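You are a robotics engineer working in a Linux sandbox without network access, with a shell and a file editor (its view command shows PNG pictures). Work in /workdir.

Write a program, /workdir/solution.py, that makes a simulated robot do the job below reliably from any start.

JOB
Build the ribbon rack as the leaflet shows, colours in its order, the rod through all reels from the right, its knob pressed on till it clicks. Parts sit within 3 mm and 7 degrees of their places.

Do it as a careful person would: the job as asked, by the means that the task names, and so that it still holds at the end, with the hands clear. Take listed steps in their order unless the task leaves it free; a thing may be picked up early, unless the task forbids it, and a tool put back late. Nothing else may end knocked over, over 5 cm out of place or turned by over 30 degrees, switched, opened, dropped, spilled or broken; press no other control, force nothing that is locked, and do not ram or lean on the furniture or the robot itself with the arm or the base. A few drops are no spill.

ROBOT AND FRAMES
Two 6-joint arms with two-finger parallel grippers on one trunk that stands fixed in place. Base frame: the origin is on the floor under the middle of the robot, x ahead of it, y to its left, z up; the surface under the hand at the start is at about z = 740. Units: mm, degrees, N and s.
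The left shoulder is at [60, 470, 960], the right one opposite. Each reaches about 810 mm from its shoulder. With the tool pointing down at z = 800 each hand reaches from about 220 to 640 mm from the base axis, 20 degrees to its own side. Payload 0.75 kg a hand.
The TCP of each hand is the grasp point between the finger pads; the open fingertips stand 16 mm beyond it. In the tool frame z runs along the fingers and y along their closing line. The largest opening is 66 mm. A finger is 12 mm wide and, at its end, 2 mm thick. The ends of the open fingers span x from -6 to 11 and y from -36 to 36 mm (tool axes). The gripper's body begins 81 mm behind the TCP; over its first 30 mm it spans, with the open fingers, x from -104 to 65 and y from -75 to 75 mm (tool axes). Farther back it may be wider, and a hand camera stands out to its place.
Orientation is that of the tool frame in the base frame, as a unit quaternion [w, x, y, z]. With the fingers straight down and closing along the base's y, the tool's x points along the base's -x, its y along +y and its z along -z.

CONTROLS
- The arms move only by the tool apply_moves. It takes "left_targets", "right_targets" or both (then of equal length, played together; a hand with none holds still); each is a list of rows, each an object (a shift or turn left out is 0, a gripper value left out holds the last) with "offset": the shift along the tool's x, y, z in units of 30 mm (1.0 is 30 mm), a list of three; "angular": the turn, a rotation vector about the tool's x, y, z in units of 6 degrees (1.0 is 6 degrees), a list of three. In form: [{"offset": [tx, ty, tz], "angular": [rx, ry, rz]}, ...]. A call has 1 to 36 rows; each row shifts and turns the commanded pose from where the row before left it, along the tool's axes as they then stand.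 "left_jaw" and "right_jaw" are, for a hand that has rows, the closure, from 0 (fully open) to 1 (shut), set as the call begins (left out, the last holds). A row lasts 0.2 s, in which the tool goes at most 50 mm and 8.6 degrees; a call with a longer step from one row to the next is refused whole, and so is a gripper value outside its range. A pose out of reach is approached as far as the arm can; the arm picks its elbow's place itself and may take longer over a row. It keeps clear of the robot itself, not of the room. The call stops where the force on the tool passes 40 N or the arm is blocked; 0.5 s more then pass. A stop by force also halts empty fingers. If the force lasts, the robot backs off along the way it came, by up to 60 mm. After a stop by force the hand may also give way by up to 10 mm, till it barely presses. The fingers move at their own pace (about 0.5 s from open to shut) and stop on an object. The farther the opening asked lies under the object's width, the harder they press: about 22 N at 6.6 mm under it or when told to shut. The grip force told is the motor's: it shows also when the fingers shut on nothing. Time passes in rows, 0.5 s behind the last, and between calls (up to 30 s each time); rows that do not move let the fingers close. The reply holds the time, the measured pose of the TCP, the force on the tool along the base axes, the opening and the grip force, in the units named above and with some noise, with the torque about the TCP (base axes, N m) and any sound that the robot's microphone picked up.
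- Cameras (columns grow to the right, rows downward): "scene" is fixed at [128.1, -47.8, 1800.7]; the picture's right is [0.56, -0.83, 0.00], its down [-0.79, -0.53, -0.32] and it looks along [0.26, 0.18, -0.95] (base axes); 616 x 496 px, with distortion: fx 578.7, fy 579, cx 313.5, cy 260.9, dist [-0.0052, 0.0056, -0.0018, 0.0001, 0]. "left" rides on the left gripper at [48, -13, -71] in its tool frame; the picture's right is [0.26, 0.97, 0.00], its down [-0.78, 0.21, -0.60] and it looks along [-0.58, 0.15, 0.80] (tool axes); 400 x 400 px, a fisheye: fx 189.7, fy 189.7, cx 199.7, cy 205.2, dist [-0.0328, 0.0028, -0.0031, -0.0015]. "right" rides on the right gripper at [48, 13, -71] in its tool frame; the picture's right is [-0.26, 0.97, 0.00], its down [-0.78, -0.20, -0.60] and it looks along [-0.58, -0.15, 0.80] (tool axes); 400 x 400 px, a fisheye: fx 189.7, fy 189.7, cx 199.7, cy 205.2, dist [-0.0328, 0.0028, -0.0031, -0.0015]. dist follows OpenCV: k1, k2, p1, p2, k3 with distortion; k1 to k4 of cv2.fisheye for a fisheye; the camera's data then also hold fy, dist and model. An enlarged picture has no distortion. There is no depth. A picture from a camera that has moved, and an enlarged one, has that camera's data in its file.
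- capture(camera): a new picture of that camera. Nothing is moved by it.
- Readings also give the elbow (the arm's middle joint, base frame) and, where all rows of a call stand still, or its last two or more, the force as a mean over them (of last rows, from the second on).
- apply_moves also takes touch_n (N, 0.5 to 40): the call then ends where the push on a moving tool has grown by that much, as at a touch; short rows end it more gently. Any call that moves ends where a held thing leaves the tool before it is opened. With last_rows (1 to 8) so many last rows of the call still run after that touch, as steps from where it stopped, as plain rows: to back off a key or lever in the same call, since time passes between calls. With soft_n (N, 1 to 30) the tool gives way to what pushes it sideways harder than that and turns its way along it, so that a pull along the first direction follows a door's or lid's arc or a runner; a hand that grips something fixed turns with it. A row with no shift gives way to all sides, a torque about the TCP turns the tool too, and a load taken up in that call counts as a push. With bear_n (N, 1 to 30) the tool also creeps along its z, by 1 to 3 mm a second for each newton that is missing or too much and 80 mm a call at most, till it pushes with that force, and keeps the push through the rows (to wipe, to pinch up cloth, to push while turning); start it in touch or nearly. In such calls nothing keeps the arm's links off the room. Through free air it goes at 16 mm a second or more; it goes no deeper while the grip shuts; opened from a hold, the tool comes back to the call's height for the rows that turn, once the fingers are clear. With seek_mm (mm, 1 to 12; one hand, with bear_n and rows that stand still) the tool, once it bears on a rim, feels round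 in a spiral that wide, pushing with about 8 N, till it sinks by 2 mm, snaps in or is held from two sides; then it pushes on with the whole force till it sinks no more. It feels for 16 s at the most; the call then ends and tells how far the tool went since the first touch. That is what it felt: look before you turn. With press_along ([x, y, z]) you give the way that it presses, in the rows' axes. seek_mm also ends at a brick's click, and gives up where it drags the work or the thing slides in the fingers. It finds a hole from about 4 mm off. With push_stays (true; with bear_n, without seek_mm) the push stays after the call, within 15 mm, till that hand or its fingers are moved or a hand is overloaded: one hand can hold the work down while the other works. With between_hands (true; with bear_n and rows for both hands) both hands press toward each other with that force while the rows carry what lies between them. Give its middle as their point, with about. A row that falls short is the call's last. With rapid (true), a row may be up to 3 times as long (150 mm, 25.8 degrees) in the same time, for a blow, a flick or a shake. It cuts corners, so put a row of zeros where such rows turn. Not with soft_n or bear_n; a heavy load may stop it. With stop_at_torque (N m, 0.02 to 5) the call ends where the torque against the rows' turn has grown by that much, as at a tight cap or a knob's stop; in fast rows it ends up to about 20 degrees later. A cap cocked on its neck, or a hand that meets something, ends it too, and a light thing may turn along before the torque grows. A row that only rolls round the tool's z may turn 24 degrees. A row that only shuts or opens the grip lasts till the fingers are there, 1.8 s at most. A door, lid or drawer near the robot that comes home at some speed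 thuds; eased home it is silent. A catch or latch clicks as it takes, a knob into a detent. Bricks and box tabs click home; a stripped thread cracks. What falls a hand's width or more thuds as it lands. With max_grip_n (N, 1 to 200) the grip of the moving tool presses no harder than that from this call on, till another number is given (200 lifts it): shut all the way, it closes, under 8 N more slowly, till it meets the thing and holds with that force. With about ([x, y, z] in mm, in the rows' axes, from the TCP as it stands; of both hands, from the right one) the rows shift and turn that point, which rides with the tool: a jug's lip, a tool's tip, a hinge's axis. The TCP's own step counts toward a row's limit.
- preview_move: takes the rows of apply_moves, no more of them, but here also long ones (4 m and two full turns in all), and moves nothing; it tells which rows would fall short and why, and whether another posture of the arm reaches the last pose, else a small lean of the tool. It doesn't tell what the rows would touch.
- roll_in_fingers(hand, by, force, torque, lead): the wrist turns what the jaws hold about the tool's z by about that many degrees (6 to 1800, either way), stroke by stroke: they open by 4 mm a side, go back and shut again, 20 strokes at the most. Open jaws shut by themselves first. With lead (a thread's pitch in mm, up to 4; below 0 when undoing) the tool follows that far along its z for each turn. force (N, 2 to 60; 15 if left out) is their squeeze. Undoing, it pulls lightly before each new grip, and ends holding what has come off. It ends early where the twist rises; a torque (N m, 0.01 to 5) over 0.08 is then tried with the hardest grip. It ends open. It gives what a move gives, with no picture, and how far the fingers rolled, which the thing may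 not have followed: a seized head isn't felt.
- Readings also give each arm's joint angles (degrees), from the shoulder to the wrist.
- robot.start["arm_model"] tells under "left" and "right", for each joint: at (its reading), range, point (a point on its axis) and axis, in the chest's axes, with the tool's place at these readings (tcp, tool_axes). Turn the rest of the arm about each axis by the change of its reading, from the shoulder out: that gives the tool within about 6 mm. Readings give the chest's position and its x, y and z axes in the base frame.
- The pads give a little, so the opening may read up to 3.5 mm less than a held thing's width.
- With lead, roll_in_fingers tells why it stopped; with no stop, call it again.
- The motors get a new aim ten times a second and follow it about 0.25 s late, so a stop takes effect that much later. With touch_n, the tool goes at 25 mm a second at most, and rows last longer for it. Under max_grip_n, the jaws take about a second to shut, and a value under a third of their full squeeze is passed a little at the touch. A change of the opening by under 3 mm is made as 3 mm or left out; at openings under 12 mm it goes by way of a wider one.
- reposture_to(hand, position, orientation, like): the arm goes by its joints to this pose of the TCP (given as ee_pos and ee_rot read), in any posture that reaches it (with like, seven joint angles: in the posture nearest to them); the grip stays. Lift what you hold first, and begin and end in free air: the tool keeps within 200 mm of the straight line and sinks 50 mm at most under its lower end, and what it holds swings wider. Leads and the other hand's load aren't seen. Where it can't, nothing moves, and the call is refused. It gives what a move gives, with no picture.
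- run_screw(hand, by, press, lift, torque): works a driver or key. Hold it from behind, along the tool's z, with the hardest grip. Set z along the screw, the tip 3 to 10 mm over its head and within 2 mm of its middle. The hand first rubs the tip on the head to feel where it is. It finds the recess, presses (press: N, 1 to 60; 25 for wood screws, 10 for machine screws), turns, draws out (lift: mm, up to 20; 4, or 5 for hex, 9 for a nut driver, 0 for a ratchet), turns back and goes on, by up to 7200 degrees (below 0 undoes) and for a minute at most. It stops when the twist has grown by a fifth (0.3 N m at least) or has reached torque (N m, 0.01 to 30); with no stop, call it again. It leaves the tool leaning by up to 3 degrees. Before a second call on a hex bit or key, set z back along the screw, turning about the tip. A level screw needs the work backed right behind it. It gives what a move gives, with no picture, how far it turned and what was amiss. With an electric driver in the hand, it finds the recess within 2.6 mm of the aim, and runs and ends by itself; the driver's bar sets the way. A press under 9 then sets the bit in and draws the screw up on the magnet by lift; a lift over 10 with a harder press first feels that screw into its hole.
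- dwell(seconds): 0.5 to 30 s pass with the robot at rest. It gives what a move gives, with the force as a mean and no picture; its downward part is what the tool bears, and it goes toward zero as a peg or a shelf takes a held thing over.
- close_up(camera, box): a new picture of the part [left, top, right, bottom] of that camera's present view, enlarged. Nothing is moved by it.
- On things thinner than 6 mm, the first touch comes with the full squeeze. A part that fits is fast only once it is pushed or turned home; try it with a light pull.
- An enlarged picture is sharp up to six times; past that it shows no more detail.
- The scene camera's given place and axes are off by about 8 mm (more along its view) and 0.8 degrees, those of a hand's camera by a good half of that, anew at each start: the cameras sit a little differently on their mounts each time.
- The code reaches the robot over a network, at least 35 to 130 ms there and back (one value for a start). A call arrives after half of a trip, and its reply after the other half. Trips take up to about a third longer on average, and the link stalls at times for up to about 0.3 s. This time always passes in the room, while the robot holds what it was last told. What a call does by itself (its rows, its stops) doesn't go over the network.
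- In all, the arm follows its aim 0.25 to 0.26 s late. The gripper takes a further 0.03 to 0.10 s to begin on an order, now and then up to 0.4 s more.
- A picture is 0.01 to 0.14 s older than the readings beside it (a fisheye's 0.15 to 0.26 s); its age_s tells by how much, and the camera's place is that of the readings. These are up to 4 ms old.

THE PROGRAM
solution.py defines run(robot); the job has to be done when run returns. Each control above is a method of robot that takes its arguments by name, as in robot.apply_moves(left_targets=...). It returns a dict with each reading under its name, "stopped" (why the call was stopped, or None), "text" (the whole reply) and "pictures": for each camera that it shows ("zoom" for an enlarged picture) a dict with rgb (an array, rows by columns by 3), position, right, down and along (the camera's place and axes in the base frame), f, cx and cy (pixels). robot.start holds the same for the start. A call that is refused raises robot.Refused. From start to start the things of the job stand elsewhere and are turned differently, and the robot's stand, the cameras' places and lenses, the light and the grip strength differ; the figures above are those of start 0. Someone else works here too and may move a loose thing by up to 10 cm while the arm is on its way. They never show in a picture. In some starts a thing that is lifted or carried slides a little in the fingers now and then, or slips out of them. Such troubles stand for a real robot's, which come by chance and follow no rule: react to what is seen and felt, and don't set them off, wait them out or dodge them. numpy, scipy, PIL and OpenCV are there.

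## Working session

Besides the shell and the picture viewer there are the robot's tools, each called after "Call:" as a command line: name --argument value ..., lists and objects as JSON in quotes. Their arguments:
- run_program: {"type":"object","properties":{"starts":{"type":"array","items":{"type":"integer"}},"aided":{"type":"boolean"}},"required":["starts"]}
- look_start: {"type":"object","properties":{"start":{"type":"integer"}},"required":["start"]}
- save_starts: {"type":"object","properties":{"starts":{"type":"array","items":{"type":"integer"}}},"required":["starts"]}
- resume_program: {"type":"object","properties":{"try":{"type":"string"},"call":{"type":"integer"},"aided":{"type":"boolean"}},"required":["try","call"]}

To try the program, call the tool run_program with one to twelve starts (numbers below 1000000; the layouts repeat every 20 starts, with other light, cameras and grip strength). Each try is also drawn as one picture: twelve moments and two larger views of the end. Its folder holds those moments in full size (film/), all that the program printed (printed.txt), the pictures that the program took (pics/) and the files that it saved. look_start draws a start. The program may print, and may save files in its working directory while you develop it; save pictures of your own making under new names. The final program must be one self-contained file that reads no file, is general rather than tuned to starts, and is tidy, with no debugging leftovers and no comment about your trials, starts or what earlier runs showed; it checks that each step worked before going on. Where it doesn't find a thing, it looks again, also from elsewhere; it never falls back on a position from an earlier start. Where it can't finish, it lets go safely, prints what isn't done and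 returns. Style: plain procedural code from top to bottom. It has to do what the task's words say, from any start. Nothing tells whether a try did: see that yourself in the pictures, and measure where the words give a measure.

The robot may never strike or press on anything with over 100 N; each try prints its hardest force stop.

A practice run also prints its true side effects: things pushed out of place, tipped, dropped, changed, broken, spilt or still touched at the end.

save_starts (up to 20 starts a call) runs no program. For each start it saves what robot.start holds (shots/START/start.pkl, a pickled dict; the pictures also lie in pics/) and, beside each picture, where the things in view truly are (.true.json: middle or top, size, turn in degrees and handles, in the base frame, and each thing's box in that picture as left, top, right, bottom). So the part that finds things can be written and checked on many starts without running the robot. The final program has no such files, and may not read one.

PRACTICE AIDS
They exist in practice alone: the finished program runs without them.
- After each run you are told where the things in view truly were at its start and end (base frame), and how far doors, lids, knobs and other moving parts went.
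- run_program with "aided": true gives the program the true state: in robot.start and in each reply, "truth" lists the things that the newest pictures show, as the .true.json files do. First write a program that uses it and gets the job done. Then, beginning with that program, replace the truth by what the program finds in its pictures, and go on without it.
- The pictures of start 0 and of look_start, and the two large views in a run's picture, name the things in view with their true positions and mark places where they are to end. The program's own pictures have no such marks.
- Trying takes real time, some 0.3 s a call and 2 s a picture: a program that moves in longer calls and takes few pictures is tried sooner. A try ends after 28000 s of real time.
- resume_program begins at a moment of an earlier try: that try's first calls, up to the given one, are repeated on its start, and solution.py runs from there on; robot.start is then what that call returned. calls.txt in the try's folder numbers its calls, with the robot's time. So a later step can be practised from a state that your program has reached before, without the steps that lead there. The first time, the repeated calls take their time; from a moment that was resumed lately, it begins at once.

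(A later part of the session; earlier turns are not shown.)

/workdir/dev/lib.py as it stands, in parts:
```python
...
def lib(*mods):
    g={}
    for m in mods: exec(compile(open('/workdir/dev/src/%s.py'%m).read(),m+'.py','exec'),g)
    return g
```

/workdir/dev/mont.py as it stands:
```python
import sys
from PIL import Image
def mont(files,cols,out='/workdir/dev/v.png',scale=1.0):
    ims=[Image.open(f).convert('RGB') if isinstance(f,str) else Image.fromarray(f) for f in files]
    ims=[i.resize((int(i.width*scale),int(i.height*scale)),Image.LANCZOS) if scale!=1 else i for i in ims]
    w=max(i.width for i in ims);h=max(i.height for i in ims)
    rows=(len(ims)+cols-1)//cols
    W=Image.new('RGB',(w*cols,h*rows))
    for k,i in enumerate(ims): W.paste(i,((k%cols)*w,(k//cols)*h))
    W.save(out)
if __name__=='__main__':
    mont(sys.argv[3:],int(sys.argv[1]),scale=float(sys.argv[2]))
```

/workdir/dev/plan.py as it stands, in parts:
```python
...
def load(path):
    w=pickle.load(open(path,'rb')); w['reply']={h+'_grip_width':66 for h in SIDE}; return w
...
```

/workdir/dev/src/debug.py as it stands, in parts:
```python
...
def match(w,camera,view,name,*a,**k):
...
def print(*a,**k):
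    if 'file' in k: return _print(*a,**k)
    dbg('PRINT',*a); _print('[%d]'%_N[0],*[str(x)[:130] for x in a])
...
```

```bash
cd /workdir/runs/026_start31; sed -n '/^\[26\] STEP laying/,/^\[62\] SITE/p' log.txt | cut -c1-200 | grep -v "likely" | head -60; sed -n '/^\[106\] STEP setting in the end 1/,/^\[117\]/p' log.txt | cut -c1-200; ls | grep ov_01[01]
```

```text
[26] STEP laying the base
[26] SITE (array([330.,  70.]), np.float64(-100.0)) now [ 445.72 -292.52] -85.66659746730036
[26] SHIFT knob left to [400.  320.  749.5] up [-1.  0.  0.] tool z [-0.61  0.   -0.79] 18.9s
[27]   match left left n 130 m 0.76 odd 3.8 chg [-2.19  6.34  2.34 -0.06 -0.04  0.2 ] sd [0.07 0.06 0.19 0.13 0.16 0.13] 1.0s
[28]   travel left at [459.3  89.9 880.1] miss [ 0.46  0.65 -0.15] [ 0.07 -0.15  0.13] room 39 w 66.0 4.0s
[29]   match left stand n 448 m 0.57 odd 2.4 chg [-19.22  -0.16  -0.    -0.02   2.59   2.13] sd [0.19 0.1  0.64 0.39 0.59 0.08] 0.9s
[30]   travel left at [383.1 123.9 860.4] miss [ 0.4  -0.16 -0.07] [ 0.21 -0.03  0.03] room 29 w 66.0 3.4s
[31]   match left stand n 421 m 0.42 odd 15.3 chg [-3.13 -3.94 -2.38 -0.56 -1.55  0.57] sd [0.15 0.26 0.3  0.25 0.19 0.16] 0.5s
[32]   travel left at [394.3 117.7 868.6] miss [ 0.51  1.85 -1.32] [-0.12 -0.15 -0.42] room 70 w 66.0 5.4s
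[33]   match left stand n 255 m 0.50 odd 8.2 chg [-2.6   2.49  2.38  0.59 -0.04 -0.14] sd [0.16 0.12 0.37 0.29 0.26 0.1 ] 0.5s
[35]   travel left at [420.8 149.1 869.1] miss [-1.06  0.38 -1.89] [0.43 0.3  0.02] room 36 w 66.0 6.2s
[36]   match left stand n 252 m 0.57 odd 19.0 chg [-3.81  4.71  3.01  0.84 -0.34  0.33] sd [0.15 0.11 0.34 0.29 0.24 0.08] 1.0s
[36] GRASP left knob ease 20.7 z [-0.42 -0.44 -0.79] y [-0.72  0.69 -0.  ]
[37]   travel left at [ 236.2 -108.1  801.7] miss [-0.29  0.34 -0.5 ] [ 0.28 -0.09 -0.06] room 32 w 43.9 2.8s
[38]   match left knob n 112 m 0.17 odd 49.0 chg [-0.03 -9.74 -5.65  0.07  0.98 -0.9 ] sd [ 0.53  0.11  0.06 11.83  0.29  0.3 ] 1.0s
[38] PRINT Trouble while laying the base: the knob is not where it was
[38] REGROUP
[40]   move left at [ 235.6 -107.2  850.8] miss [-0.03 -0.25  0.26] [ 0.01 -0.02  0.08] F [0.2, -0.2, -1.8] w 54.1
[41] FIND knob
[42]   travel left at [ 214.5  530.3 1060.4] miss [ 0.58 -0.32 -0.43] [-0.03 -0.16 -0.02] room 76 w 66.0 4.1s
[43]   match scene stand n 530 m 0.60 odd 0.2 chg [-0.03  0.07  0.02  0.02  0.   -0.  ] sd [0.16 0.16 0.41 0.14 0.13 0.11] 0.1s
[43]   match scene base n 908 m 0.64 odd 0.2 chg [ 0.01  0.08  0.05  0.    0.   -0.  ] sd [0.2  0.18 0.44 0.15 0.13 0.11] 0.1s
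[43]   match scene rest n 346 m 0.71 odd 1.9 chg [-0.17  0.19  0.02  0.02 -0.03 -0.01] sd [0.24 0.15 0.48 0.15 0.13 0.12] 0.1s
[44]   match scene knob n 119 m 0.29 odd 0.2 chg [ 0.7  -2.55  0.02  0.   -0.    5.16] sd [0.11 0.15 0.5  0.16 0.15 0.9 ] 1.4s
[44]   match scene knob n 106 m 0.23 odd 0.7 chg [-1.04 -0.44  0.02  0.   -0.01 -9.5 ] sd [0.12 0.16 0.5  0.16 0.15 0.93] 0.1s
[44]   match scene knob n 117 m 0.75 odd 0.0 chg [ 0.09 -3.85 -1.91  0.   -0.02 -0.01] sd [ 0.5   0.1   0.07 11.82  0.15  0.15] 0.1s
[44]   match scene knob n 93 m 0.62 odd 0.0 chg [-0.04  3.72 -1.88 -0.    0.01 -0.  ] sd [ 0.5   0.11  0.08 11.82  0.15  0.15] 0.0s
[44]   match scene knob n 116 m 0.76 odd 0.0 chg [ 0.09  0.16 -0.88  0.   -0.01  0.01] sd [ 0.5   0.08  0.09 11.82  0.15  0.15] 0.1s
[44]   match scene knob n 92 m 0.62 odd 0.0 chg [-0.05 -0.24 -0.98 -0.    0.01  0.01] sd [ 0.5   0.09  0.1  11.82  0.15  0.15] 0.1s
[44]   match scene knob n 116 m 0.76 odd 0.0 chg [ 0.1  -0.93  4.2   0.   -0.01  0.02] sd [ 0.5   0.07  0.1  11.82  0.14  0.15] 0.1s
[44]   match scene knob n 92 m 0.62 odd 0.0 chg [-0.05  0.93  4.07 -0.    0.01  0.01] sd [ 0.5   0.08  0.11 11.82  0.15  0.16] 0.1s
[44]   match scene knob n 117 m 0.75 odd 0.0 chg [ 0.09  0.81  0.36  0.   -0.   -0.01] sd [ 0.5   0.08  0.09 11.82  0.15  0.15] 0.1s
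[44]   match scene knob n 93 m 0.62 odd 0.0 chg [-0.04 -0.89  0.46 -0.    0.   -0.01] sd [ 0.5   0.09  0.1  11.82  0.15  0.15] 0.1s
[44]   match scene knob n 116 m 0.75 odd 0.0 chg [ 0.09  0.73 -0.51  0.   -0.02 -0.  ] sd [ 0.5   0.1   0.07 11.82  0.15  0.14] 0.1s
[44]   match scene knob n 92 m 0.62 odd 0.0 chg [-0.05 -0.86 -0.52 -0.    0.01 -0.  ] sd [ 0.5   0.11  0.08 11.82  0.16  0.15] 0.1s
[44]   match scene knob n 117 m 0.75 odd 0.0 chg [ 0.09  4.14 -1.16  0.    0.02 -0.  ] sd [ 0.5   0.09  0.08 11.82  0.15  0.15] 0.1s
[44]   match scene knob n 93 m 0.62 odd 0.0 chg [-0.04 -4.03 -1.1  -0.   -0.01 -0.  ] sd [ 0.5   0.1   0.09 11.82  0.15  0.15] 0.1s
[44]   match scene knob n 115 m 0.76 odd 0.0 chg [ 0.1  -0.67 -0.58  0.    0.    0.02] sd [ 0.5   0.07  0.09 11.82  0.15  0.15] 0.1s
[44]   match scene knob n 91 m 0.62 odd 0.0 chg [-0.05  0.71 -0.7  -0.   -0.    0.01] sd [ 0.5   0.09  0.11 11.82  0.15  0.16] 0.1s
[44]   match scene knob n 117 m 0.75 odd 0.0 chg [ 0.09 -0.2   0.87  0.    0.02 -0.01] sd [ 0.5   0.08  0.09 11.82  0.15  0.15] 0.1s
[44]   match scene knob n 93 m 0.62 odd 0.0 chg [-0.04  0.29  0.96 -0.   -0.01 -0.01] sd [ 0.5   0.09  0.1  11.82  0.15  0.15] 0.0s
[44]   match scene knob n 118 m 0.29 odd 0.1 chg [-4.5  -1.81  0.01 -0.    0.01 -3.95] sd [0.11 0.15 0.5  0.16 0.15 0.97] 0.1s
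[44]   match scene knob n 105 m 0.19 odd 0.4 chg [ 2.38  0.25 -0.   -0.    0.01  6.95] sd [0.13 0.15 0.5  0.16 0.15 0.97] 0.0s
[44]   match scene knob n 116 m 0.76 odd 0.0 chg [ 0.1  -0.93  4.2   0.   -0.01  0.02] sd [ 0.5   0.07  0.1  11.82  0.14  0.15] 0.0s
[45]   match scene knob n 116 m 0.76 odd 0.0 chg [ 0.09 -0.01  0.    0.   -0.    0.  ] sd [ 0.49  0.06  0.09 11.82  0.14  0.15] 0.8s
[46]   match right right n 137 m 0.76 odd 6.0 chg [-6.51  2.13  8.91  0.07 -0.15  0.13] sd [0.07 0.07 0.19 0.15 0.15 0.14] 0.3s
[47]   travel right at [ 460.  -286.7  881.6] miss [-0.48  0.05 -1.49] [ 0.07  0.25 -0.04] room 130 w 66.0 3.8s
[48]   match right base n 869 m 0.73 odd 11.7 chg [-21.42   2.98   0.7   -0.5    2.08   2.91] sd [0.09 0.13 0.25 0.32 0.24 0.09] 1.2s
[49]   travel right at [ 376.5 -291.5  860.1] miss [ 0.24 -0.32  0.42] [ 0.09 -0.4   0.07] room 35 w 66.0 3.6s
[50]   match right base n 964 m 0.63 odd 20.4 chg [ 5.74  4.98 -1.92  0.12 -1.8  -0.61] sd [0.11 0.27 0.22 0.18 0.15 0.13] 0.4s
[51]   travel right at [ 411.2 -350.1  859. ] miss [-0.31 -1.26  1.44] [ 0.31  0.82 -0.28] room 63 w 66.0 5.9s
[52]   match right base n 867 m 0.69 odd 21.9 chg [-5.38 -3.65 -1.82 -0.49 -0.32 -0.24] sd [0.2  0.19 0.21 0.16 0.12 0.1 ] 1.0s
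[53]   travel right at [ 459.4 -227.7  861. ] miss [-1.87  3.66 -0.46] [-0.44 -0.11  0.54] room 39 w 66.0 5.5s
[54]   match right base n 858 m 0.67 odd 62.9 chg [-2.27  8.5   4.19  0.08 -0.26  0.05] sd [0.21 0.12 0.2  0.16 0.12 0.1 ] 0.5s
[55]   travel right at [ 132.5 -145.1  890.9] miss [ 5.03 -2.65 -1.36] [ 0.1   0.47 -0.2 ] room 104 w 66.0 4.1s
[56]   match right knob n 120 m 0.01 odd 0.1 chg [ 0.26 -0.43 -0.12 -0.02  0.03 -0.07] sd [ 0.75  0.91  0.32 11.82  0.34  0.29] 1.3s
[58]   travel right at [ 259.2 -103.   882.5] miss [ 0.38 -0.31 -0.86] [-0.17  0.24  0.1 ] room 47 w 66.0 7.8s
[59]   match right knob n 115 m 0.42 odd 49.3 chg [ 3.4   9.61 -3.85 -0.1   0.3   1.32] sd [ 0.62  0.39  0.08 11.83  0.27  0.31] 0.5s
[60]   travel right at [ 245.9 -144.8  879.9] miss [-0.45  2.86  1.79] [0.52 0.37 0.03] room 102 w 66.0 3.0s
[61]   match right knob n 116 m 0.72 odd 33.1 chg [-0.24  7.45 -2.68  0.26  0.12  0.54] sd [ 0.47  0.09  0.28 11.83  0.24  0.24] 1.0s
[106] STEP setting in the end 1
[107]   travel right at [ 214.8 -528.9 1059.3] miss [ 0.14 -1.17  0.74] [-0.38  0.09  0.06] room 76 w 65.6 6.5s
[108] GRASP left end 1 ease 23.0 z [ 0.62 -0.17 -0.77] y [ 0.26  0.97 -0.  ]
[109]   travel left at [420.7   8.4 867.7] miss [ 0.77 -0.03 -0.19] [-0.3   0.01  0.07] room 76 w 25.5 6.2s
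[110]   match left stand n 135 m 0.65 odd 11.8 chg [ 0.61 -2.88 -2.2  -0.12 -0.78 -0.17] sd [0.06 0.27 0.3  0.23 0.19 0.12] 1.8s
[110]   match left end 1 n 218 m 0.46 odd 4.7 chg [-0.44  0.56 -0.15  0.33 -0.26 -0.37] sd [0.18 0.35 0.22 0.16 0.15 0.09] 0.4s
[111]   move left at [421.3  10.4 821.9] miss [ 0.59 -1.31  0.53] [ 0.07  0.12 -0.13] F [-0.3, -0.2, 0.5] w 25.5
[112]   match left stand n 122 m 0.52 odd 6.6 chg [-0.38  0.2  -0.58  0.6  -0.07  0.01] sd [0.09 0.18 0.35 0.16 0.2  0.11] 1.6s
[112]   match left end 1 n 245 m 0.49 odd 7.2 chg [ 0.21 -0.6  -0.24 -0.44 -0.23  0.14] sd [0.1  0.12 0.13 0.11 0.09 0.08] 0.2s
[112]   settle left True 0 from [-0.47 -0.65  0.45] [ 0.05  0.07 -0.09] to [-0.47 -0.65  0.45] [ 0.05  0.07 -0.09]
[113]   jaw left 0 8.2 33.1
[114]   move left at [420.8  10.9 850.1] miss [ 0.34 -1.27  2.  ] [-0.04  0.09  0.14] F [-0.3, -0.7, -2.9] w 8.2
[115]   travel left at [ 223.3 -178.1  864.8] miss [ 4.1  -2.01  1.93] [ 0.18 -0.24  0.28] room 9 w 8.2 4.2s
[116]   match left base n 519 m 0.22 odd 9.2 chg [ 2.54  3.07 -2.04  0.02 -0.68 -0.32] sd [0.19 0.39 0.29 0.28 0.2  0.22] 1.2s
[116] PRINT Trouble while setting in the end 1: the base is not where it was
[116] REGROUP
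[118]   move left at [ 223.8 -178.3  917.4] miss [-0.41  0.51 -0.48] [0.11 0.21 0.08] F [0.7, -1.0, -2.6] w 8.2
[119] FIND base
[120]   travel left at [ 214.5  530.1 1060.1] miss [ 0.44 -0.07 -0.14] [0.13 0.11 0.05] room 76 w 8.2 7.7s
[121]   match scene stand n 596 m 0.62 odd 1.0 chg [-0.18  0.02 -0.02  0.02 -0.01  0.01] sd [0.15 0.16 0.4  0.14 0.12 0.1 ] 0.2s
[121]   match scene rest n 344 m 0.71 odd 1.0 chg [-0.1   0.14  0.04  0.02 -0.02 -0.02] sd [0.24 0.15 0.47 0.15 0.13 0.12] 0.1s
[121]   likely 65 [(0.8, [265.0, -110.0, 740.0], -119), (0.75, [260.0, -110.0, 740.0], -119), (0.75, [265.0, -110.0, 740.0], -113)] 20.1s
[122]   match scene base n 936 m 0.70 odd 1.5 chg [ 2.54 -2.54 -0.05 -0.03  0.03  3.95] sd [0.08 0.11 0.42 0.15 0.14 0.07] 3.4s
[122]   match scene base n 936 m 0.53 odd 1.4 chg [-2.55  2.89  0.04 -0.02 -0.02  3.87] sd [0.08 0.13 0.42 0.15 0.14 0.08] 1.1s
[122]   match scene base n 936 m 0.70 odd 4.8 chg [ 3.52 -7.74 -0.05 -0.03  0.03 -7.25] sd [0.08 0.11 0.42 0.15 0.14 0.07] 0.6s
[122]   match scene base n 936 m 0.53 odd 4.8 chg [-3.47  8.06  0.02 -0.02 -0.01 -7.32] sd [0.08 0.13 0.42 0.16 0.14 0.08] 0.9s
[122]   match scene base n 936 m 0.70 odd 20.4 chg [ 6.21 -5.82 -0.06 -0.03  0.03 15.16] sd [0.08 0.11 0.42 0.15 0.14 0.07] 0.7s
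[122]   match scene base n 936 m 0.53 odd 20.1 chg [-6.3   6.17  0.03 -0.02 -0.02 15.07] sd [0.08 0.13 0.42 0.15 0.14 0.08] 1.0s
[122]   match scene base n 936 m 0.53 odd 7.2 chg [-29.12  -2.99   0.04  -0.01  -0.02   8.85] sd [0.08 0.13 0.42 0.15 0.14 0.08] 0.9s
[122]   match scene base n 936 m 0.70 odd 7.4 chg [29.07  3.35 -0.06 -0.03  0.03  8.93] sd [0.08 0.11 0.42 0.15 0.14 0.07] 1.3s
[122]   match scene base n 936 m 0.70 odd 7.4 chg [29.07  3.35 -0.06 -0.03  0.03  8.93] sd [0.08 0.11 0.42 0.15 0.14 0.07] 1.2s
[123]   match scene base n 936 m 0.70 odd 0.1 chg [ 0.03 -0.01 -0.07 -0.03  0.03  0.02] sd [0.08 0.1  0.39 0.15 0.14 0.06] 0.3s
[123] FOUND base scene [ 261.5 -111.   739.9] yaw -115.0 up [-0. -0.  1.]
[123] SITE (array([ 270., -110.]), np.float64(-115.0)) now [ 261.53 -110.98] -115.01157380611474
[123] STEP setting in the end 1
[124]   travel left at [ 219.2 -180.2  865.8] miss [1.59 0.15 0.91] [-0.15 -0.1   0.19] room 9 w 8.2 13.3s
[125]   match left base n 480 m 0.52 odd 52.2 chg [-0.09 -9.56 -2.11 -0.81 -0.68 -0.16] sd [0.19 0.23 0.26 0.18 0.15 0.12] 2.5s
[125]   match left end 1 n 231 m 0.55 odd 1.0 chg [-0.39  0.49 -0.1  -0.23 -0.01 -0.11] sd [0.09 0.36 0.23 0.24 0.11 0.12] 0.5s
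[125]   WORK end 1 [ 1.02 10.25 43.92  4.5   0.67 -0.38]
[126]   move left at [ 220.9 -176.8  839.3] miss [-1.18 -1.92  3.47] [-0.33 -0.12 -0.23] F [1.3, -8.7, -2.1] w 8.2
[127]   match left base n 507 m 0.16 odd 15.0 chg [-0.15 -2.09 -1.16 -0.17 -0.27  0.4 ] sd [0.32 0.39 0.33 0.22 0.17 0.18] 1.5s
[127] PRINT Trouble while setting in the end 1: the base is not where it was
[127] REGROUP
[129]   move left at [ 219.8 -176.1  887.5] miss [ 0.72 -0.75  1.8 ] [-0.09 -0.15  0.07] F [0.4, 0.0, -2.1] w 8.2
[130] FIND base
[131]   travel left at [ 212.4  529.8 1062.2] miss [ 2.67  0.27 -2.27] [ 0.25 -0.31 -0.09] room 76 w 8.2 8.7s
[132]   match scene stand n 597 m 0.63 odd 0.9 chg [-0.16  0.01 -0.03  0.02 -0.01  0.01] sd [0.15 0.16 0.39 0.14 0.12 0.1 ] 0.1s
[132]   match scene rest n 344 m 0.70 odd 0.7 chg [-0.1   0.11  0.    0.01 -0.02 -0.  ] sd [0.23 0.15 0.45 0.15 0.13 0.12] 0.1s
[132]   likely 65 [(0.8, [265.0, -110.0, 740.0], -119), (0.77, [270.0, -110.0, 740.0], -119), (0.75, [270.0, -110.0, 740.0], -113)] 14.7s
[133]   match scene base n 936 m 0.70 odd 1.4 chg [ 1.42 -3.03 -0.05 -0.03  0.03  3.8 ] sd [0.08 0.11 0.4  0.15 0.14 0.07] 3.5s
[133]   match scene base n 936 m 0.53 odd 1.3 chg [-1.43  3.37  0.05 -0.01 -0.01  3.73] sd [0.08 0.13 0.41 0.15 0.14 0.08] 1.0s
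[133]   match scene base n 936 m 0.70 odd 5.0 chg [ 2.33 -8.02 -0.04 -0.03  0.03 -7.41] sd [0.08 0.11 0.4  0.15 0.14 0.07] 1.1s
[133]   match scene base n 936 m 0.53 odd 4.9 chg [-2.28  8.28  0.01 -0.01 -0.01 -7.45] sd [0.08 0.13 0.41 0.16 0.14 0.08] 0.9s
[133]   match scene base n 936 m 0.70 odd 20.0 chg [ 5.22 -6.53 -0.05 -0.04  0.03 15.  ] sd [0.08 0.11 0.4  0.15 0.14 0.07] 1.0s
[133]   match scene base n 936 m 0.53 odd 19.7 chg [-5.3   6.89  0.05 -0.01 -0.02 14.91] sd [0.08 0.13 0.4  0.15 0.14 0.08] 1.0s
[133]   match scene base n 936 m 0.70 odd 30.7 chg [  6.26 -12.7   -0.05  -0.01   0.03 -18.61] sd [0.08 0.11 0.4  0.15 0.14 0.07] 1.2s
[133]   match scene base n 934 m 0.22 odd 24.9 chg [ -7.83   9.76   0.04  -0.02   0.02 -16.76] sd [0.11 0.21 0.43 0.16 0.14 0.14] 1.1s
[133]   match scene base n 936 m 0.70 odd 5.0 chg [ 2.33 -8.02 -0.04 -0.03  0.03 -7.41] sd [0.08 0.11 0.4  0.15 0.14 0.07] 0.7s
[134]   match scene base n 936 m 0.70 odd 0.2 chg [ 0.06 -0.01 -0.05 -0.03  0.03 -0.  ] sd [0.08 0.1  0.38 0.15 0.14 0.06] 0.2s
[134] FOUND base scene [ 261.7 -109.8  740. ] yaw -115.1 up [-0. -0.  1.]
[134] SITE (array([ 270., -110.]), np.float64(-115.0)) now [ 261.65 -109.82] -115.14274991985816
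[134] STEP setting in the end 1
[135]   travel left at [ 217.6 -178.8  866.2] miss [ 2.36 -0.07  0.46] [0.03 0.11 0.02] room 10 w 8.2 14.0s
[136]   match left base n 483 m 0.50 odd 29.0 chg [ 0.17 -6.77 -1.86 -0.5  -0.53  0.01] sd [0.2  0.25 0.27 0.18 0.14 0.13] 1.3s
[136]   match left end 1 n 231 m 0.52 odd 0.3 chg [-0.17 -0.22 -0.23 -0.24  0.05  0.02] sd [0.09 0.23 0.22 0.19 0.11 0.11] 0.5s
[136]   WORK end 1 [ 1.17  6.46 43.41  4.4   0.49 -0.09]
[137]   move left at [ 220.2 -177.3  842.3] miss [-0.64 -0.82  0.59] [-0.2   0.14  0.03] F [0.1, -0.2, 1.7] w 8.2
[138]   match left base n 506 m 0.17 odd 2.7 chg [-0.37 -0.86 -0.11 -0.02 -0.04  0.17] sd [0.33 0.39 0.33 0.21 0.17 0.18] 0.2s
[138] PRINT Trouble while setting in the end 1: the base is not where it was
[138] REGROUP
[140]   move left at [ 220.  -176.   889.5] miss [-0.25 -0.97  1.72] [-0.    0.09 -0.08] F [0.3, -0.3, -2.4] w 8.2
[141] FIND base
[142]   travel left at [ 212.   529.7 1061.5] miss [ 3.    0.34 -1.55] [ 0.25 -0.17 -0.03] room 76 w 8.2 7.7s
[143]   match scene stand n 597 m 0.63 odd 0.7 chg [-0.15 -0.   -0.02  0.02 -0.01  0.01] sd [0.15 0.16 0.38 0.14 0.12 0.1 ] 0.3s
[143]   match scene rest n 344 m 0.69 odd 0.7 chg [-0.09  0.11  0.01  0.01 -0.02 -0.01] sd [0.22 0.15 0.43 0.14 0.13 0.11] 0.2s
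[143]   likely 65 [(0.78, [270.0, -110.0, 740.0], -119), (0.78, [265.0, -110.0, 740.0], -119), (0.76, [270.0, -110.0, 740.0], -113)] 11.9s
[144]   match scene base n 936 m 0.70 odd 1.3 chg [ 3.41 -7.68 -0.05 -0.03  0.03  3.72] sd [0.08 0.1  0.39 0.15 0.14 0.07] 3.5s
< truncated lines 138-141 >
...0.03  -7.48] sd [0.08 0.1  0.39 0.15 0.14 0.07] 0.9s
[144]   match scene base n 936 m 0.53 odd 5.1 chg [-3.32 13.3   0.04 -0.02 -0.02 -7.56] sd [0.08 0.13 0.39 0.15 0.14 0.08] 1.1s
[144]   match scene base n 936 m 0.70 odd 19.8 chg [ 5.44  0.18 -0.05 -0.03  0.03 14.93] sd [0.08 0.1  0.39 0.15 0.14 0.07] 1.1s
[144]   match scene base n 936 m 0.53 odd 19.5 chg [-5.51  0.17  0.04 -0.02 -0.02 14.84] sd [0.08 0.13 0.39 0.15 0.14 0.08] 1.0s
[144]   match scene base n 936 m 0.70 odd 0.7 chg [-3.24  5.83 -0.05 -0.03  0.03 -2.5 ] sd [0.08 0.1  0.39 0.15 0.14 0.07] 0.9s
[145]   match scene base n 936 m 0.70 odd 0.1 chg [ 0.01 -0.02 -0.04 -0.02  0.03  0.  ] sd [0.08 0.1  0.37 0.15 0.14 0.06] 0.2s
[145] FOUND base scene [ 261.6 -109.3  740. ] yaw -115.2 up [-0. -0.  1.]
[145] SITE (array([ 270., -110.]), np.float64(-115.0)) now [ 261.62 -109.28] -115.22706430556129
[145] STEP setting in the end 1
[146]   travel left at [ 218.3 -177.5  866.9] miss [ 1.36 -0.74  0.05] [-0.06 -0.2   0.13] room 12 w 8.2 12.4s
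[147]   match left base n 489 m 0.49 odd 18.5 chg [-0.49 -5.3  -0.78 -0.39 -0.38  0.01] sd [0.2  0.25 0.27 0.18 0.15 0.14] 1.1s
[147]   match left end 1 n 230 m 0.52 odd 0.1 chg [-0.15  0.17  0.05  0.1   0.08 -0.07] sd [0.09 0.22 0.22 0.19 0.11 0.1 ] 0.2s
[147]   WORK end 1 [ 0.68  5.73 43.53  4.22  0.41 -0.29]
[148]   move left at [ 218.7 -176.   841.9] miss [ 0.71 -1.69  1.06] [-0.39 -0.07  0.03] F [-0.9, 1.3, 0.5] w 8.2
[149]   match left base n 510 m 0.17 odd 6.1 chg [ 0.1  -1.29 -0.8  -0.06 -0.07  0.18] sd [0.35 0.36 0.33 0.21 0.16 0.18] 0.2s
[149] PRINT Trouble while setting in the end 1: the base is not where it was
[149] REGROUP
[151]   move left at [ 219.  -174.9  889.8] miss [-0.55 -1.08  2.31] [-0.06  0.06  0.05] F [0.5, -1.5, -2.7] w 8.2
[152] FIND base
[153]   travel left at [ 212.9  529.7 1061.1] miss [ 2.21  0.29 -1.14] [ 0.13 -0.42 -0.21] room 76 w 8.2 10.8s
[154]   match scene stand n 597 m 0.63 odd 0.6 chg [-0.13  0.   -0.02  0.02 -0.01  0.02] sd [0.15 0.16 0.38 0.14 0.12 0.1 ] 0.1s
[154]   match scene rest n 344 m 0.70 odd 0.5 chg [-0.09  0.09  0.01  0.01 -0.02 -0.02] sd [0.21 0.14 0.41 0.14 0.13 0.11] 0.1s
[154]   likely 65 [(0.78, [270.0, -110.0, 740.0], -119), (0.78, [265.0, -110.0, 740.0], -119), (0.75, [270.0, -110.0, 740.0], -113)] 13.6s
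[155]   match scene base n 936 m 0.70 odd 1.3 chg [ 3.04 -7.91 -0.01 -0.03  0.02  3.65] sd [0.08 0.1  0.38 0.15 0.14 0.07] 3.1s
[155]   match scene base n 936 m 0.54 odd 1.2 chg [-3.03  8.14  0.03 -0.01 -0.01  3.64] sd [0.08 0.13 0.38 0.15 0.14 0.08] 0.7s
[155]   match scene base n 936 m 0.53 odd 0.7 chg [ 3.65 -5.29  0.06 -0.02 -0.02 -2.63] sd [0.08 0.13 0.39 0.15 0.14 0.08] 0.6s
[155]   match scene base n 936 m 0.70 odd 0.7 chg [-3.64  5.64 -0.01 -0.03  0.02 -2.57] sd [0.08 0.1  0.38 0.15 0.14 0.07] 0.7s
[155]   match scene base n 936 m 0.70 odd 5.2 chg [  2.96 -13.1   -0.02  -0.03   0.03  -7.55] sd [0.08 0.1  0.38 0.15 0.14 0.07] 0.7s
[155]   match scene base n 936 m 0.53 odd 5.2 chg [-2.91 13.46  0.07 -0.02 -0.02 -7.62] sd [0.08 0.13 0.38 0.15 0.14 0.08] 1.1s
[155]   match scene base n 936 m 0.70 odd 19.6 chg [ 5.11 -0.12 -0.02 -0.03  0.02 14.86] sd [0.08 0.1  0.38 0.15 0.14 0.07] 1.0s
[155]   match scene base n 936 m 0.53 odd 19.4 chg [-5.2   0.47  0.07 -0.02 -0.01 14.79] sd [0.08 0.13 0.38 0.15 0.14 0.08] 0.9s
[155]   match scene base n 936 m 0.70 odd 19.6 chg [ 5.11 -0.12 -0.02 -0.03  0.02 14.86] sd [0.08 0.1  0.38 0.15 0.14 0.07] 0.7s
[156]   match scene base n 936 m 0.70 odd 0.1 chg [ 0.03  0.01 -0.04 -0.03  0.03  0.03] sd [0.08 0.1  0.36 0.15 0.14 0.06] 0.1s
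[156] FOUND base scene [ 261.6 -108.8  740. ] yaw -115.3 up [-0. -0.  1.]
[156] SITE (array([ 270., -110.]), np.float64(-115.0)) now [ 261.6  -108.84] -115.30998475608656
[156] STEP setting in the end 1
[157]   travel left at [ 216.8 -176.5  867.5] miss [ 2.6  -1.22 -0.59] [-0.21 -0.07  0.27] room 12 w 8.2 13.0s
[158]   match left base n 490 m 0.48 odd 14.0 chg [-0.57 -4.55 -0.5  -0.31 -0.32  0.06] sd [0.21 0.26 0.28 0.18 0.15 0.14] 1.2s
[158]   match left end 1 n 230 m 0.50 odd 0.3 chg [ 0.03 -0.58 -0.1  -0.28 -0.04  0.08] sd [0.1  0.39 0.21 0.25 0.12 0.13] 0.3s
[158]   WORK end 1 [ 0.58  3.21 43.64  3.98  0.4  -0.32]
[159]   move left at [ 219.1 -176.6  842.8] miss [ 0.28 -0.67  0.28] [-0.13  0.11  0.16] F [-0.2, -1.9, 2.1] w 8.2
[160]   match left base n 505 m 0.17 odd 2.1 chg [ 0.1  -0.75 -0.42 -0.   -0.06  0.11] sd [0.35 0.4  0.34 0.22 0.16 0.18] 0.2s
[160] PRINT Trouble while setting in the end 1: the base is not where it was
[160] REGROUP
[162]   move left at [ 219.4 -176.5  893.1] miss [-0.41 -0.14  1.33] [-0.18  0.16 -0.26] F [0.4, -0.8, -1.8] w 8.2
[163] FIND base
[164]   travel left at [ 214.   530.6 1060.8] miss [ 1.05 -0.57 -0.8 ] [ 0.02 -0.07  0.06] room 76 w 8.2 8.3s
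[165]   match scene stand n 597 m 0.63 odd 0.6 chg [-0.13  0.   -0.02  0.02 -0.01  0.01] sd [0.14 0.16 0.37 0.13 0.12 0.1 ] 0.1s
[165]   match scene rest n 344 m 0.70 odd 0.5 chg [-0.07  0.09  0.01  0.01 -0.02 -0.  ] sd [0.21 0.14 0.4  0.14 0.13 0.11] 0.1s
[165]   likely 65 [(0.78, [265.0, -110.0, 740.0], -119), (0.77, [270.0, -110.0, 740.0], -119), (0.75, [270.0, -110.0, 740.0], -113)] 12.6s
[166]   match scene base n 936 m 0.70 odd 1.2 chg [ 0.34 -3.63 -0.02 -0.03  0.02  3.61] sd [0.08 0.1  0.38 0.15 0.14 0.07] 2.8s
[166]   match scene base n 936 m 0.53 odd 1.1 chg [-0.35  3.97  0.05 -0.02 -0.01  3.54] sd [0.08 0.13 0.38 0.15 0.14 0.08] 1.1s
[166]   match scene base n 936 m 0.70 odd 5.2 chg [  2.68 -13.15  -0.03  -0.03   0.02  -7.59] sd [0.08 0.1  0.38 0.15 0.14 0.07] 1.1s
[166]   match scene base n 936 m 0.53 odd 5.2 chg [-2.62 13.41  0.03 -0.01 -0.   -7.63] sd [0.08 0.13 0.38 0.15 0.14 0.08] 1.0s
[166]   match scene base n 936 m 0.70 odd 19.4 chg [ 4.86 -0.28 -0.02 -0.03  0.02 14.81] sd [0.08 0.1  0.38 0.15 0.14 0.07] 0.9s
[166]   match scene base n 936 m 0.53 odd 19.3 chg [-4.89  0.48  0.02 -0.01 -0.01 14.8 ] sd [0.08 0.13 0.38 0.15 0.14 0.08] 0.8s
[166]   match scene base n 936 m 0.53 odd 6.7 chg [-28.37  -8.75   0.03  -0.01  -0.01   8.56] sd [0.08 0.13 0.38 0.15 0.14 0.08] 0.7s
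[166]   match scene base n 936 m 0.70 odd 6.8 chg [28.33  9.   -0.02 -0.03  0.02  8.59] sd [0.08 0.1  0.38 0.15 0.14 0.07] 0.7s
[166]   match scene base n 936 m 0.70 odd 5.2 chg [  2.68 -13.15  -0.03  -0.03   0.02  -7.59] sd [0.08 0.1  0.38 0.15 0.14 0.07] 0.7s
[167]   match scene base n 936 m 0.70 odd 0.1 chg [ 0.02 -0.02 -0.03 -0.02  0.03 -0.02] sd [0.07 0.09 0.35 0.15 0.14 0.06] 0.2s
[167] FOUND base scene [ 261.7 -108.6  740. ] yaw -115.3 up [-0. -0.  1.]
[167] SITE (array([ 270., -110.]), np.float64(-115.0)) now [ 261.65 -108.56] -115.32725050491132
[167] STEP setting in the end 1
[168]   travel left at [ 218.2 -178.1  866.6] miss [1.33 0.67 0.36] [-0.03 -0.08  0.18] room 13 w 8.2 12.4s
[169]   match left base n 489 m 0.49 odd 10.1 chg [-0.23 -3.7  -0.5  -0.22 -0.33  0.  ] sd [0.21 0.26 0.28 0.18 0.14 0.14] 2.0s
[169]   match left end 1 n 230 m 0.50 odd 0.1 chg [-0.02 -0.28 -0.01 -0.09  0.01 -0.01] sd [0.1  0.25 0.2  0.2  0.11 0.11] 0.6s
[169]   WORK end 1 [ 1.71  4.64 42.92  4.    0.3  -0.16]
[170]   move left at [ 220.1 -176.4  841.7] miss [-0.56 -0.75  1.38] [-0.15  0.1  -0.07] F [-0.5, 0.2, 1.2] w 8.2
[171]   match left base n 504 m 0.16 odd 1.8 chg [-0.4  -0.4  -0.29 -0.02 -0.09  0.16] sd [0.34 0.33 0.33 0.21 0.16 0.17] 0.2s
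[171] PRINT Trouble while setting in the end 1: the base is not where it was
[171] REGROUP
[173]   move left at [ 219.  -176.8  889.4] miss [1.12 0.24 2.05] [-0.2  -0.3  -0.09] F [-0.7, -0.3, -2.0] w 8.2
[174] FIND base
[175]   travel left at [ 214.2  530.  1061.6] miss [ 0.78  0.05 -1.66] [ 0.14 -0.16 -0.24] room 76 w 8.2 7.8s
[176]   match scene stand n 597 m 0.63 odd 0.5 chg [-0.12 -0.   -0.02  0.02 -0.01  0.01] sd [0.14 0.15 0.37 0.13 0.12 0.1 ] 0.2s
[176]   match scene rest n 344 m 0.69 odd 0.4 chg [-0.07  0.08  0.01  0.01 -0.02 -0.01] sd [0.21 0.14 0.39 0.14 0.13 0.11] 0.0s
[176]   likely 65 [(0.77, [265.0, -110.0, 740.0], -119), (0.77, [270.0, -110.0, 740.0], -119), (0.75, [270.0, -110.0, 740.0], -113)] 12.0s
[177]   match scene base n 936 m 0.70 odd 1.2 chg [ 0.18 -3.69 -0.03 -0.03  0.02  3.6 ] sd [0.08 0.1  0.37 0.15 0.14 0.07] 2.4s
[177]   match scene base n 936 m 0.53 odd 1.1 chg [-0.19  4.03  0.05 -0.01 -0.01  3.51] sd [0.08 0.13 0.37 0.15 0.14 0.08] 0.5s
[177]   match scene base n 936 m 0.70 odd 5.2 chg [  2.51 -13.18  -0.03  -0.03   0.02  -7.61] sd [0.08 0.1  0.37 0.15 0.14 0.07] 0.7s
[177]   match scene base n 936 m 0.53 odd 5.3 chg [-2.46 13.51  0.05 -0.02 -0.01 -7.69] sd [0.08 0.13 0.37 0.15 0.14 0.08] 0.5s
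[177]   match scene base n 936 m 0.70 odd 19.4 chg [ 4.12 -7.41 -0.03 -0.03  0.02 14.8 ] sd [0.08 0.1  0.37 0.15 0.14 0.07] 0.6s
[177]   match scene base n 936 m 0.53 odd 19.2 chg [-4.21  7.76  0.06 -0.02 -0.02 14.71] sd [0.08 0.13 0.37 0.15 0.14 0.08] 0.8s
[177]   match scene base n 936 m 0.53 odd 6.6 chg [-28.23  -8.58   0.06  -0.02  -0.02   8.49] sd [0.08 0.13 0.37 0.15 0.14 0.08] 0.6s
[177]   match scene base n 936 m 0.70 odd 6.8 chg [28.18  8.94 -0.03 -0.03  0.02  8.58] sd [0.08 0.1  0.37 0.15 0.14 0.07] 0.5s
[177]   match scene base n 936 m 0.70 odd 1.2 chg [ 0.18 -3.69 -0.03 -0.03  0.02  3.6 ] sd [0.08 0.1  0.37 0.15 0.14 0.07] 0.8s
[178]   match scene base n 936 m 0.70 odd 0.1 chg [ 0.03 -0.04 -0.03 -0.02  0.03 -0.  ] sd [0.07 0.09 0.35 0.15 0.14 0.06] 0.2s
[178] FOUND base scene [ 261.7 -108.4  740. ] yaw -115.4 up [-0. -0.  1.]
[178] SITE (array([ 270., -110.]), np.float64(-115.0)) now [ 261.66 -108.37] -115.36449573411127
[178] STEP setting in the end 1
[179]   travel left at [ 219.2 -177.4  867. ] miss [0.42 0.15 0.05] [-0.07 -0.12  0.08] room 14 w 8.2 15.0s
[180]   match left base n 488 m 0.49 odd 8.1 chg [-0.2  -3.32 -0.34 -0.21 -0.29  0.01] sd [0.2  0.25 0.27 0.18 0.14 0.13] 1.8s
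[180]   match left end 1 n 230 m 0.50 odd 0.0 chg [-0.04 -0.02  0.04  0.08  0.02 -0.03] sd [0.1  0.31 0.22 0.22 0.11 0.12] 0.4s
[180]   WORK end 1 [ 0.69  5.41 43.21  4.22  0.29 -0.14]
[181]   move left at [ 220.9 -176.2  842.6] miss [-1.25 -0.89  0.43] [-0.32  0.13  0.02] F [-0.2, -0.9, 1.1] w 8.2
[182]   match left base n 499 m 0.18 odd 1.4 chg [-0.11 -0.65 -0.16  0.    0.01  0.13] sd [0.33 0.39 0.32 0.21 0.16 0.18] 0.2s
[182] PRINT Trouble while setting in the end 1: the base is not where it was
[182] REGROUP
[184]   move left at [ 221.4 -176.   893.5] miss [-0.79 -0.49  0.98] [-0.03  0.04 -0.06] F [-0.1, -1.1, -1.8] w 8.2
[185] FIND base
[186]   travel left at [ 213.9  529.6 1061.4] miss [ 1.12  0.43 -1.44] [ 0.04 -0.29  0.01] room 76 w 8.2 8.3s
[187]   match scene stand n 597 m 0.63 odd 0.5 chg [-0.11 -0.01 -0.02  0.02 -0.    0.01] sd [0.14 0.15 0.36 0.13 0.12 0.1 ] 0.1s
[187]   match scene rest n 344 m 0.70 odd 0.4 chg [-0.07  0.07  0.01  0.01 -0.02 -0.01] sd [0.2  0.14 0.39 0.14 0.13 0.11] 0.1s
[187]   likely 65 [(0.77, [270.0, -110.0, 740.0], -119), (0.77, [265.0, -110.0, 740.0], -119), (0.75, [265.0, -105.0, 740.0], -113)] 12.5s
[188]   match scene base n 936 m 0.70 odd 1.2 chg [ 2.43 -8.18 -0.   -0.03  0.02  3.54] sd [0.08 0.1  0.37 0.15 0.14 0.07] 1.8s
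[188]   match scene base n 936 m 0.53 odd 1.1 chg [-2.44  8.53  0.06 -0.02 -0.02  3.46] sd [0.08 0.13 0.37 0.15 0.14 0.08] 0.6s
[188]   match scene base n 936 m 0.70 odd 5.3 chg [  2.32 -13.25  -0.01  -0.03   0.02  -7.66] sd [0.08 0.1  0.37 0.15 0.14 0.07] 0.5s
[188]   match scene base n 936 m 0.53 odd 5.3 chg [-2.28 13.46  0.02 -0.01 -0.   -7.68] sd [0.08 0.13 0.37 0.15 0.14 0.08] 0.6s
[188]   match scene base n 936 m 0.53 odd 0.7 chg [ 4.29 -5.11  0.06 -0.02 -0.01 -2.75] sd [0.08 0.13 0.37 0.15 0.14 0.08] 0.7s
[188]   match scene base n 936 m 0.70 odd 0.7 chg [-4.27  5.45 -0.01 -0.03  0.02 -2.67] sd [0.08 0.1  0.37 0.15 0.14 0.07] 0.6s
[188]   match scene base n 936 m 0.70 odd 19.3 chg [ 1.35  3.31 -0.   -0.03  0.02 14.74] sd [0.08 0.1  0.37 0.15 0.14 0.07] 0.4s
[188]   match scene base n 936 m 0.53 odd 19.0 chg [-1.43 -2.97  0.06 -0.02 -0.02 14.67] sd [0.08 0.13 0.37 0.15 0.14 0.08] 0.5s
[188]   match scene base n 936 m 0.70 odd 5.3 chg [  2.32 -13.25  -0.01  -0.03   0.02  -7.66] sd [0.08 0.1  0.37 0.15 0.14 0.07] 0.5s
[189]   match scene base n 936 m 0.70 odd 0.1 chg [ 0.05 -0.02 -0.02 -0.03  0.03 -0.  ] sd [0.07 0.09 0.35 0.15 0.14 0.06] 0.2s
[189] FOUND base scene [ 261.7 -108.2  740. ] yaw -115.4 up [-0. -0.  1.]
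[189] SITE (array([ 270., -110.]), np.float64(-115.0)) now [ 261.66 -108.2 ] -115.39324648738767
[189] STEP setting in the end 1
[190]   travel left at [ 220.7 -176.8  867.1] miss [-1.   -0.32 -0.06] [-0.16 -0.04 -0.07] room 14 w 8.2 14.1s
[191]   match left base n 490 m 0.51 odd 6.9 chg [-0.48 -2.8  -0.01 -0.17 -0.28 -0.04] sd [0.2  0.25 0.27 0.18 0.14 0.13] 1.5s
[191]   match left end 1 n 231 m 0.52 odd 0.1 chg [ 0.02 -0.24  0.02 -0.03 -0.03  0.03] sd [0.09 0.25 0.21 0.21 0.11 0.11] 0.5s
[191]   WORK end 1 [-0.07  5.67 43.08  4.05  0.29  0.06]
[192]   move left at [ 221.5 -175.8  841.1] miss [-1.78 -1.2   2.  ] [-0.33  0.09 -0.06] F [0.2, -1.4, 0.3] w 8.2
[193]   match left base n 491 m 0.17 odd 3.7 chg [-0.15 -0.87 -0.7  -0.07 -0.09  0.14] sd [0.32 0.4  0.33 0.21 0.16 0.17] 0.2s
[193] PRINT Trouble while setting in the end 1: the base is not where it was
[195]   move left at [ 221.3 -175.3  889.6] miss [-0.08 -0.95  2.94] [-0.24 -0.01  0.11] F [0.4, -1.7, -2.8] w 8.2
[195] SHIFT end 1 left to [ 280. -180.  740.] up [0. 0. 1.] tool z [-0.   -0.65 -0.76] 2.9s
[196]   travel left at [ 280.2 -172.3  840.9] miss [-0.45 -1.91  0.56] [-0.46 -0.11 -0.31] room 38 w 8.2 4.9s
[197]   match left end 1 n 220 m 0.58 odd 0.5 chg [-0.04 -0.6   0.13 -0.15  0.09 -0.08] sd [0.06 0.23 0.17 0.17 0.08 0.09] 1.2s
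[198]   move left at [ 282.1 -179.   837.9] miss [ -2.29   4.75 -14.71] [ 1.6  -0.01 -0.37] F [-1.5, 4.8, 9.1] w 8.2
[206]   settle left False 8 from [ -2.29   4.75 -14.71] [ 1.6  -0.01 -0.37] to [-1.14  1.33 -7.07] [ 0.75  0.01 -0.29]
[207]   move left at [ 283.6 -179.1  829.4] miss [ -3.79   4.91 -14.76] [ 1.69  0.25 -0.4 ] F [-1.8, 5.1, 9.4] w 8.2
[208]   jaw left 25 25.2 0.0
[209]   move left at [ 284.  -179.1  873.1] miss [-0.58 -0.45  1.74] [-0.25 -0.05 -0.17] F [0.7, -1.1, -2.3] w 25.2
[210]   match left end 1 n 223 m 0.06 odd 6.0 chg [ 4.6   0.01  2.04  0.19 -0.09 -1.68] sd [0.18 0.73 0.53 0.28 0.17 0.23] 0.4s
[210] PRINT Trouble while letting go: the end 1 is not where it was
[211]   travel left at [ 215.5  530.6 1060. ] miss [-0.51 -0.61 -0.04] [-0.19  0.14  0.14] room 76 w 66.0 5.8s
[212] PRINT Not done: setting in the end 1, setting in the end 0, setting in the divider 0, setting in the divider 1, setting in the divider 2, setting in the divider 3, setting in the reel 0, setting
[213] JUDGE {'end 0': [116.5, 106.4, -33.0], 'end 1': [-43.5, 106.4, -33.0], 'divider 0': [-170.7, 79.6, -1.5], 'divider 1': [-201.7, 79.6, -1.5], 'divider 2': [-232.7, 79.6, -1.5], 'divider 3': [-263
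[213] END
ov_0106_r.jpg
ov_0110_l.jpg
ov_0112_l.jpg
ov_0116_l.jpg
```

```bash
cd /workdir/dev; cat > lg.py <<'E'
"""lg.py run_dir a b [grep]: short log of calls a..b; of several fits in a row to one thing only the last"""
import sys,re
d,a,b=sys.argv[1],int(sys.argv[2]),int(sys.argv[3]); pat=sys.argv[4] if len(sys.argv)>4 else ''
out=[]
for l in open('/workdir/runs/%s/log.txt'%d):
    m=re.match(r'\[(\d+)\]\s+(.*)',l)
    if not m or not a<=int(m[1])<=b: continue
    t=re.sub(r' +',' ',m[2]); t=re.sub(r' sd \[.*','',t); t=re.sub(r'(\d\.\d)\d+(?=[ \]])',lambda k:k[0] if ' m ' in t[max(0,k.start()-3):k.start()] else k[1],t).replace('[ ','[').replace(' ]',']').replace('np.float64','').replace('array','')
    if t.startswith(('travel','move')): t=re.sub(r'(miss \[[^\]]*\]) \[[^\]]*\]',r'\1',t)
    if pat and not re.search(pat,t): continue
    key=(m[1],)+tuple(t.split(' n ')[0].split()) if t.startswith('match') else None
    if key and out and out[-1][0]==key: out.pop()
    out.append((key,m[1]+' '+t[:150]))
print('\n'.join(t for _,t in out))
E
python3 mont.py 3 0.8 ../runs/026_start31/ov_0116_l.jpg ../runs/026_start31/ov_0125_l.jpg ../runs/026_start31/ov_0127_l.jpg ../runs/026_start31/ov_0031_l.jpg ../runs/026_start31/ov_0036_l.jpg ../runs/026_start31/ov_0054_r.jpg
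```

```text
(no output)
```

View /workdir/dev/v.png

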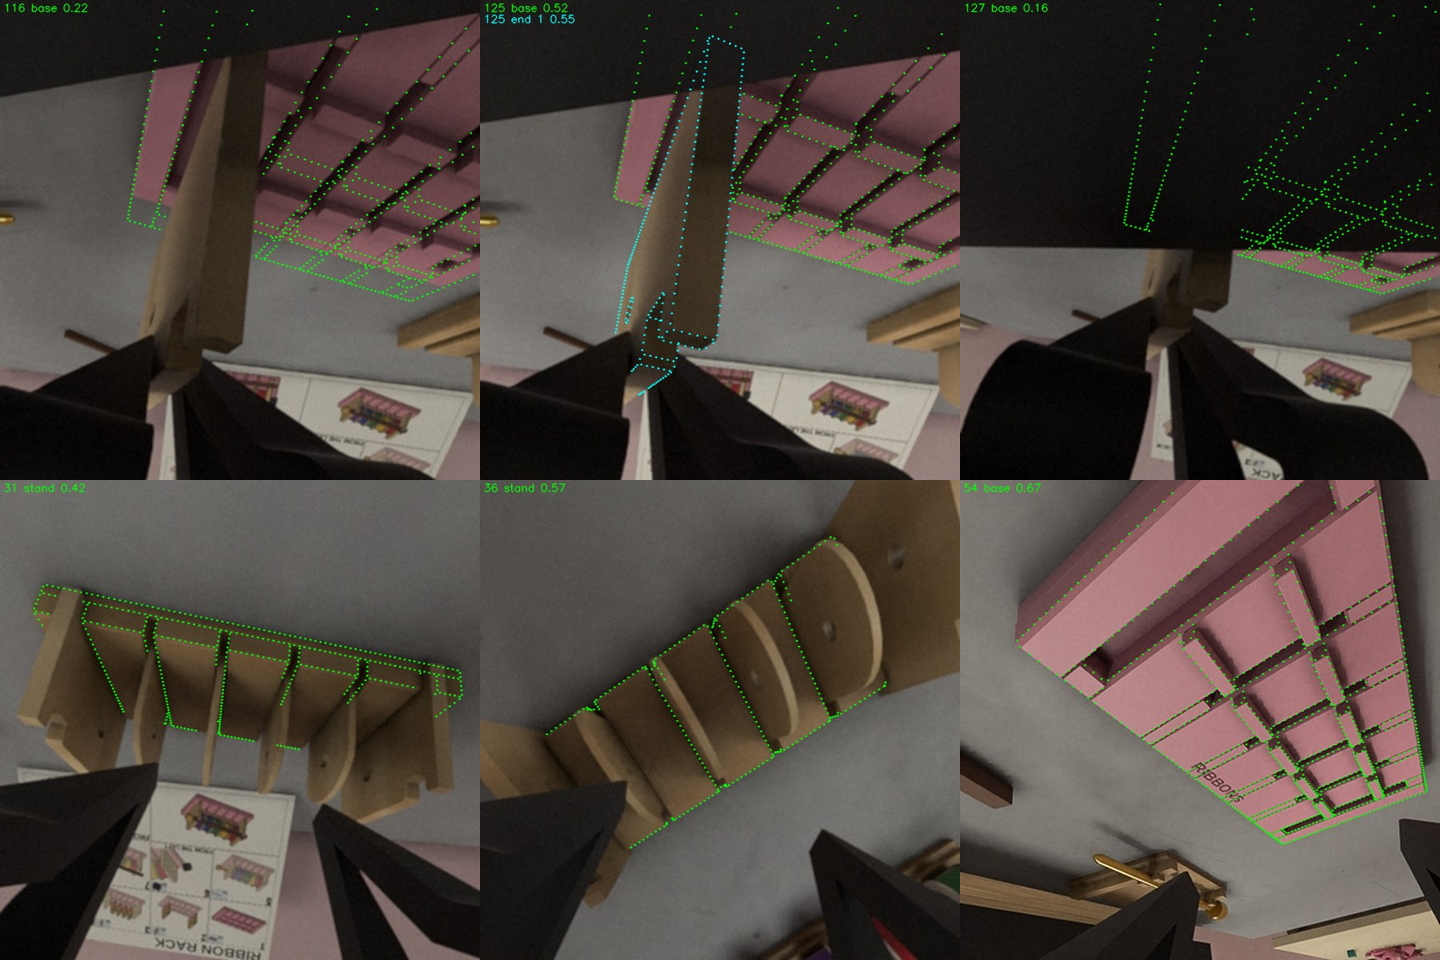

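```bash
cd /workdir/dev; cat lib.py; cat smoke.py | head -50; ls ../runs | sed 's/_start/:/' | tr '\n' ' ' | tail -c 900; cat > t_err.py <<'E'
import pickle,glob,re,json,numpy as np
from lib import lib
L=lib('geo shape parts fit belief room'.split()) if False else None
E
python3 -c "
import pickle
d=pickle.load(open('/workdir/runs/026_start31/calls.pkl','rb')); print(d['start'].keys()); print(d['start']['truth'][:2])"
```

```text
import pickle,sys,numpy as np
np.set_printoptions(precision=2,suppress=True,linewidth=200)
def lib(*mods):
    g={}
    for m in mods: exec(compile(open('/workdir/dev/src/%s.py'%m).read(),m+'.py','exec'),g)
    return g
import pickle,runpy,os
os.makedirs('/tmp/sm',exist_ok=True); os.chdir('/tmp/sm')
class R:
    class Refused(Exception): pass
    start=pickle.load(open('/workdir/shots/0/start.pkl','rb'))
    def reposture_to(s,**k): return s.start
    def apply_moves(s,**k): return s.start
    def close_up(s,**k): print('smoke ok',flush=True); os._exit(0)
runpy.run_path('/workdir/solution.py')['run'](R())
002:12 003:12 004:15 005:0 005:13 005:2 006:3 007:3 008:15 008:17 008:8 009:15 009:17 010:17 011:15 011:8 012:15 012:8 013:8 014:8 015:8 016:8 017:8 018:8 019:15 020:0 020:1 020:10 020:13 020:14 020:2 020:3 020:4 020:5 020:6 020:7 020:9 021:1 021:13 021:16 021:17 021:19 021:5 021:8 021:9 022:0 022:1 022:10 022:13 022:14 022:2 022:3 022:4 022:5 022:6 022:7 022:9 023:1 023:11 023:12 023:13 023:15 023:16 023:17 023:18 023:19 023:6 023:7 023:8 025:20 025:22 025:23 025:24 025:25 025:26 025:27 025:29 025:31 025:36 025:37 025:38 026:20 026:22 026:23 026:24 026:25 026:26 026:27 026:29 026:31 026:36 026:37 026:38 dict_keys(['stopped', 'text', 'time', 'left_ee_pos', 'left_ee_rot', 'left_force', 'left_wrist_torque', 'left_grip_width', 'left_grip_force',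 'left_joint angles', 'left_elbow', 'right_ee_pos', 'right_ee_rot', 'right_force', 'right_wrist_torque', 'right_grip_width', 'right_grip_force', 'right_joint angles', 'right_elbow', 'chest position', 'chest axes', 'truth', 'pictures', 'arm_model'])
[{'name': 'ribbon rack base', 'centre': [451.0, -273.0, 752.0], 'size': [200.0, 116.0, 24.0], 'yaw': -86.0, 'tilt': 0, 'foot_top_z': [740.0, 764.0]}, {'name': 'rack end', 'centre': [480.0, 217.0, 784.0], 'size': [9.0, 92.0, 76.0], 'yaw': -105.0, 'tilt': 0, 'foot_top_z': [746.0, 822.0]}]
```

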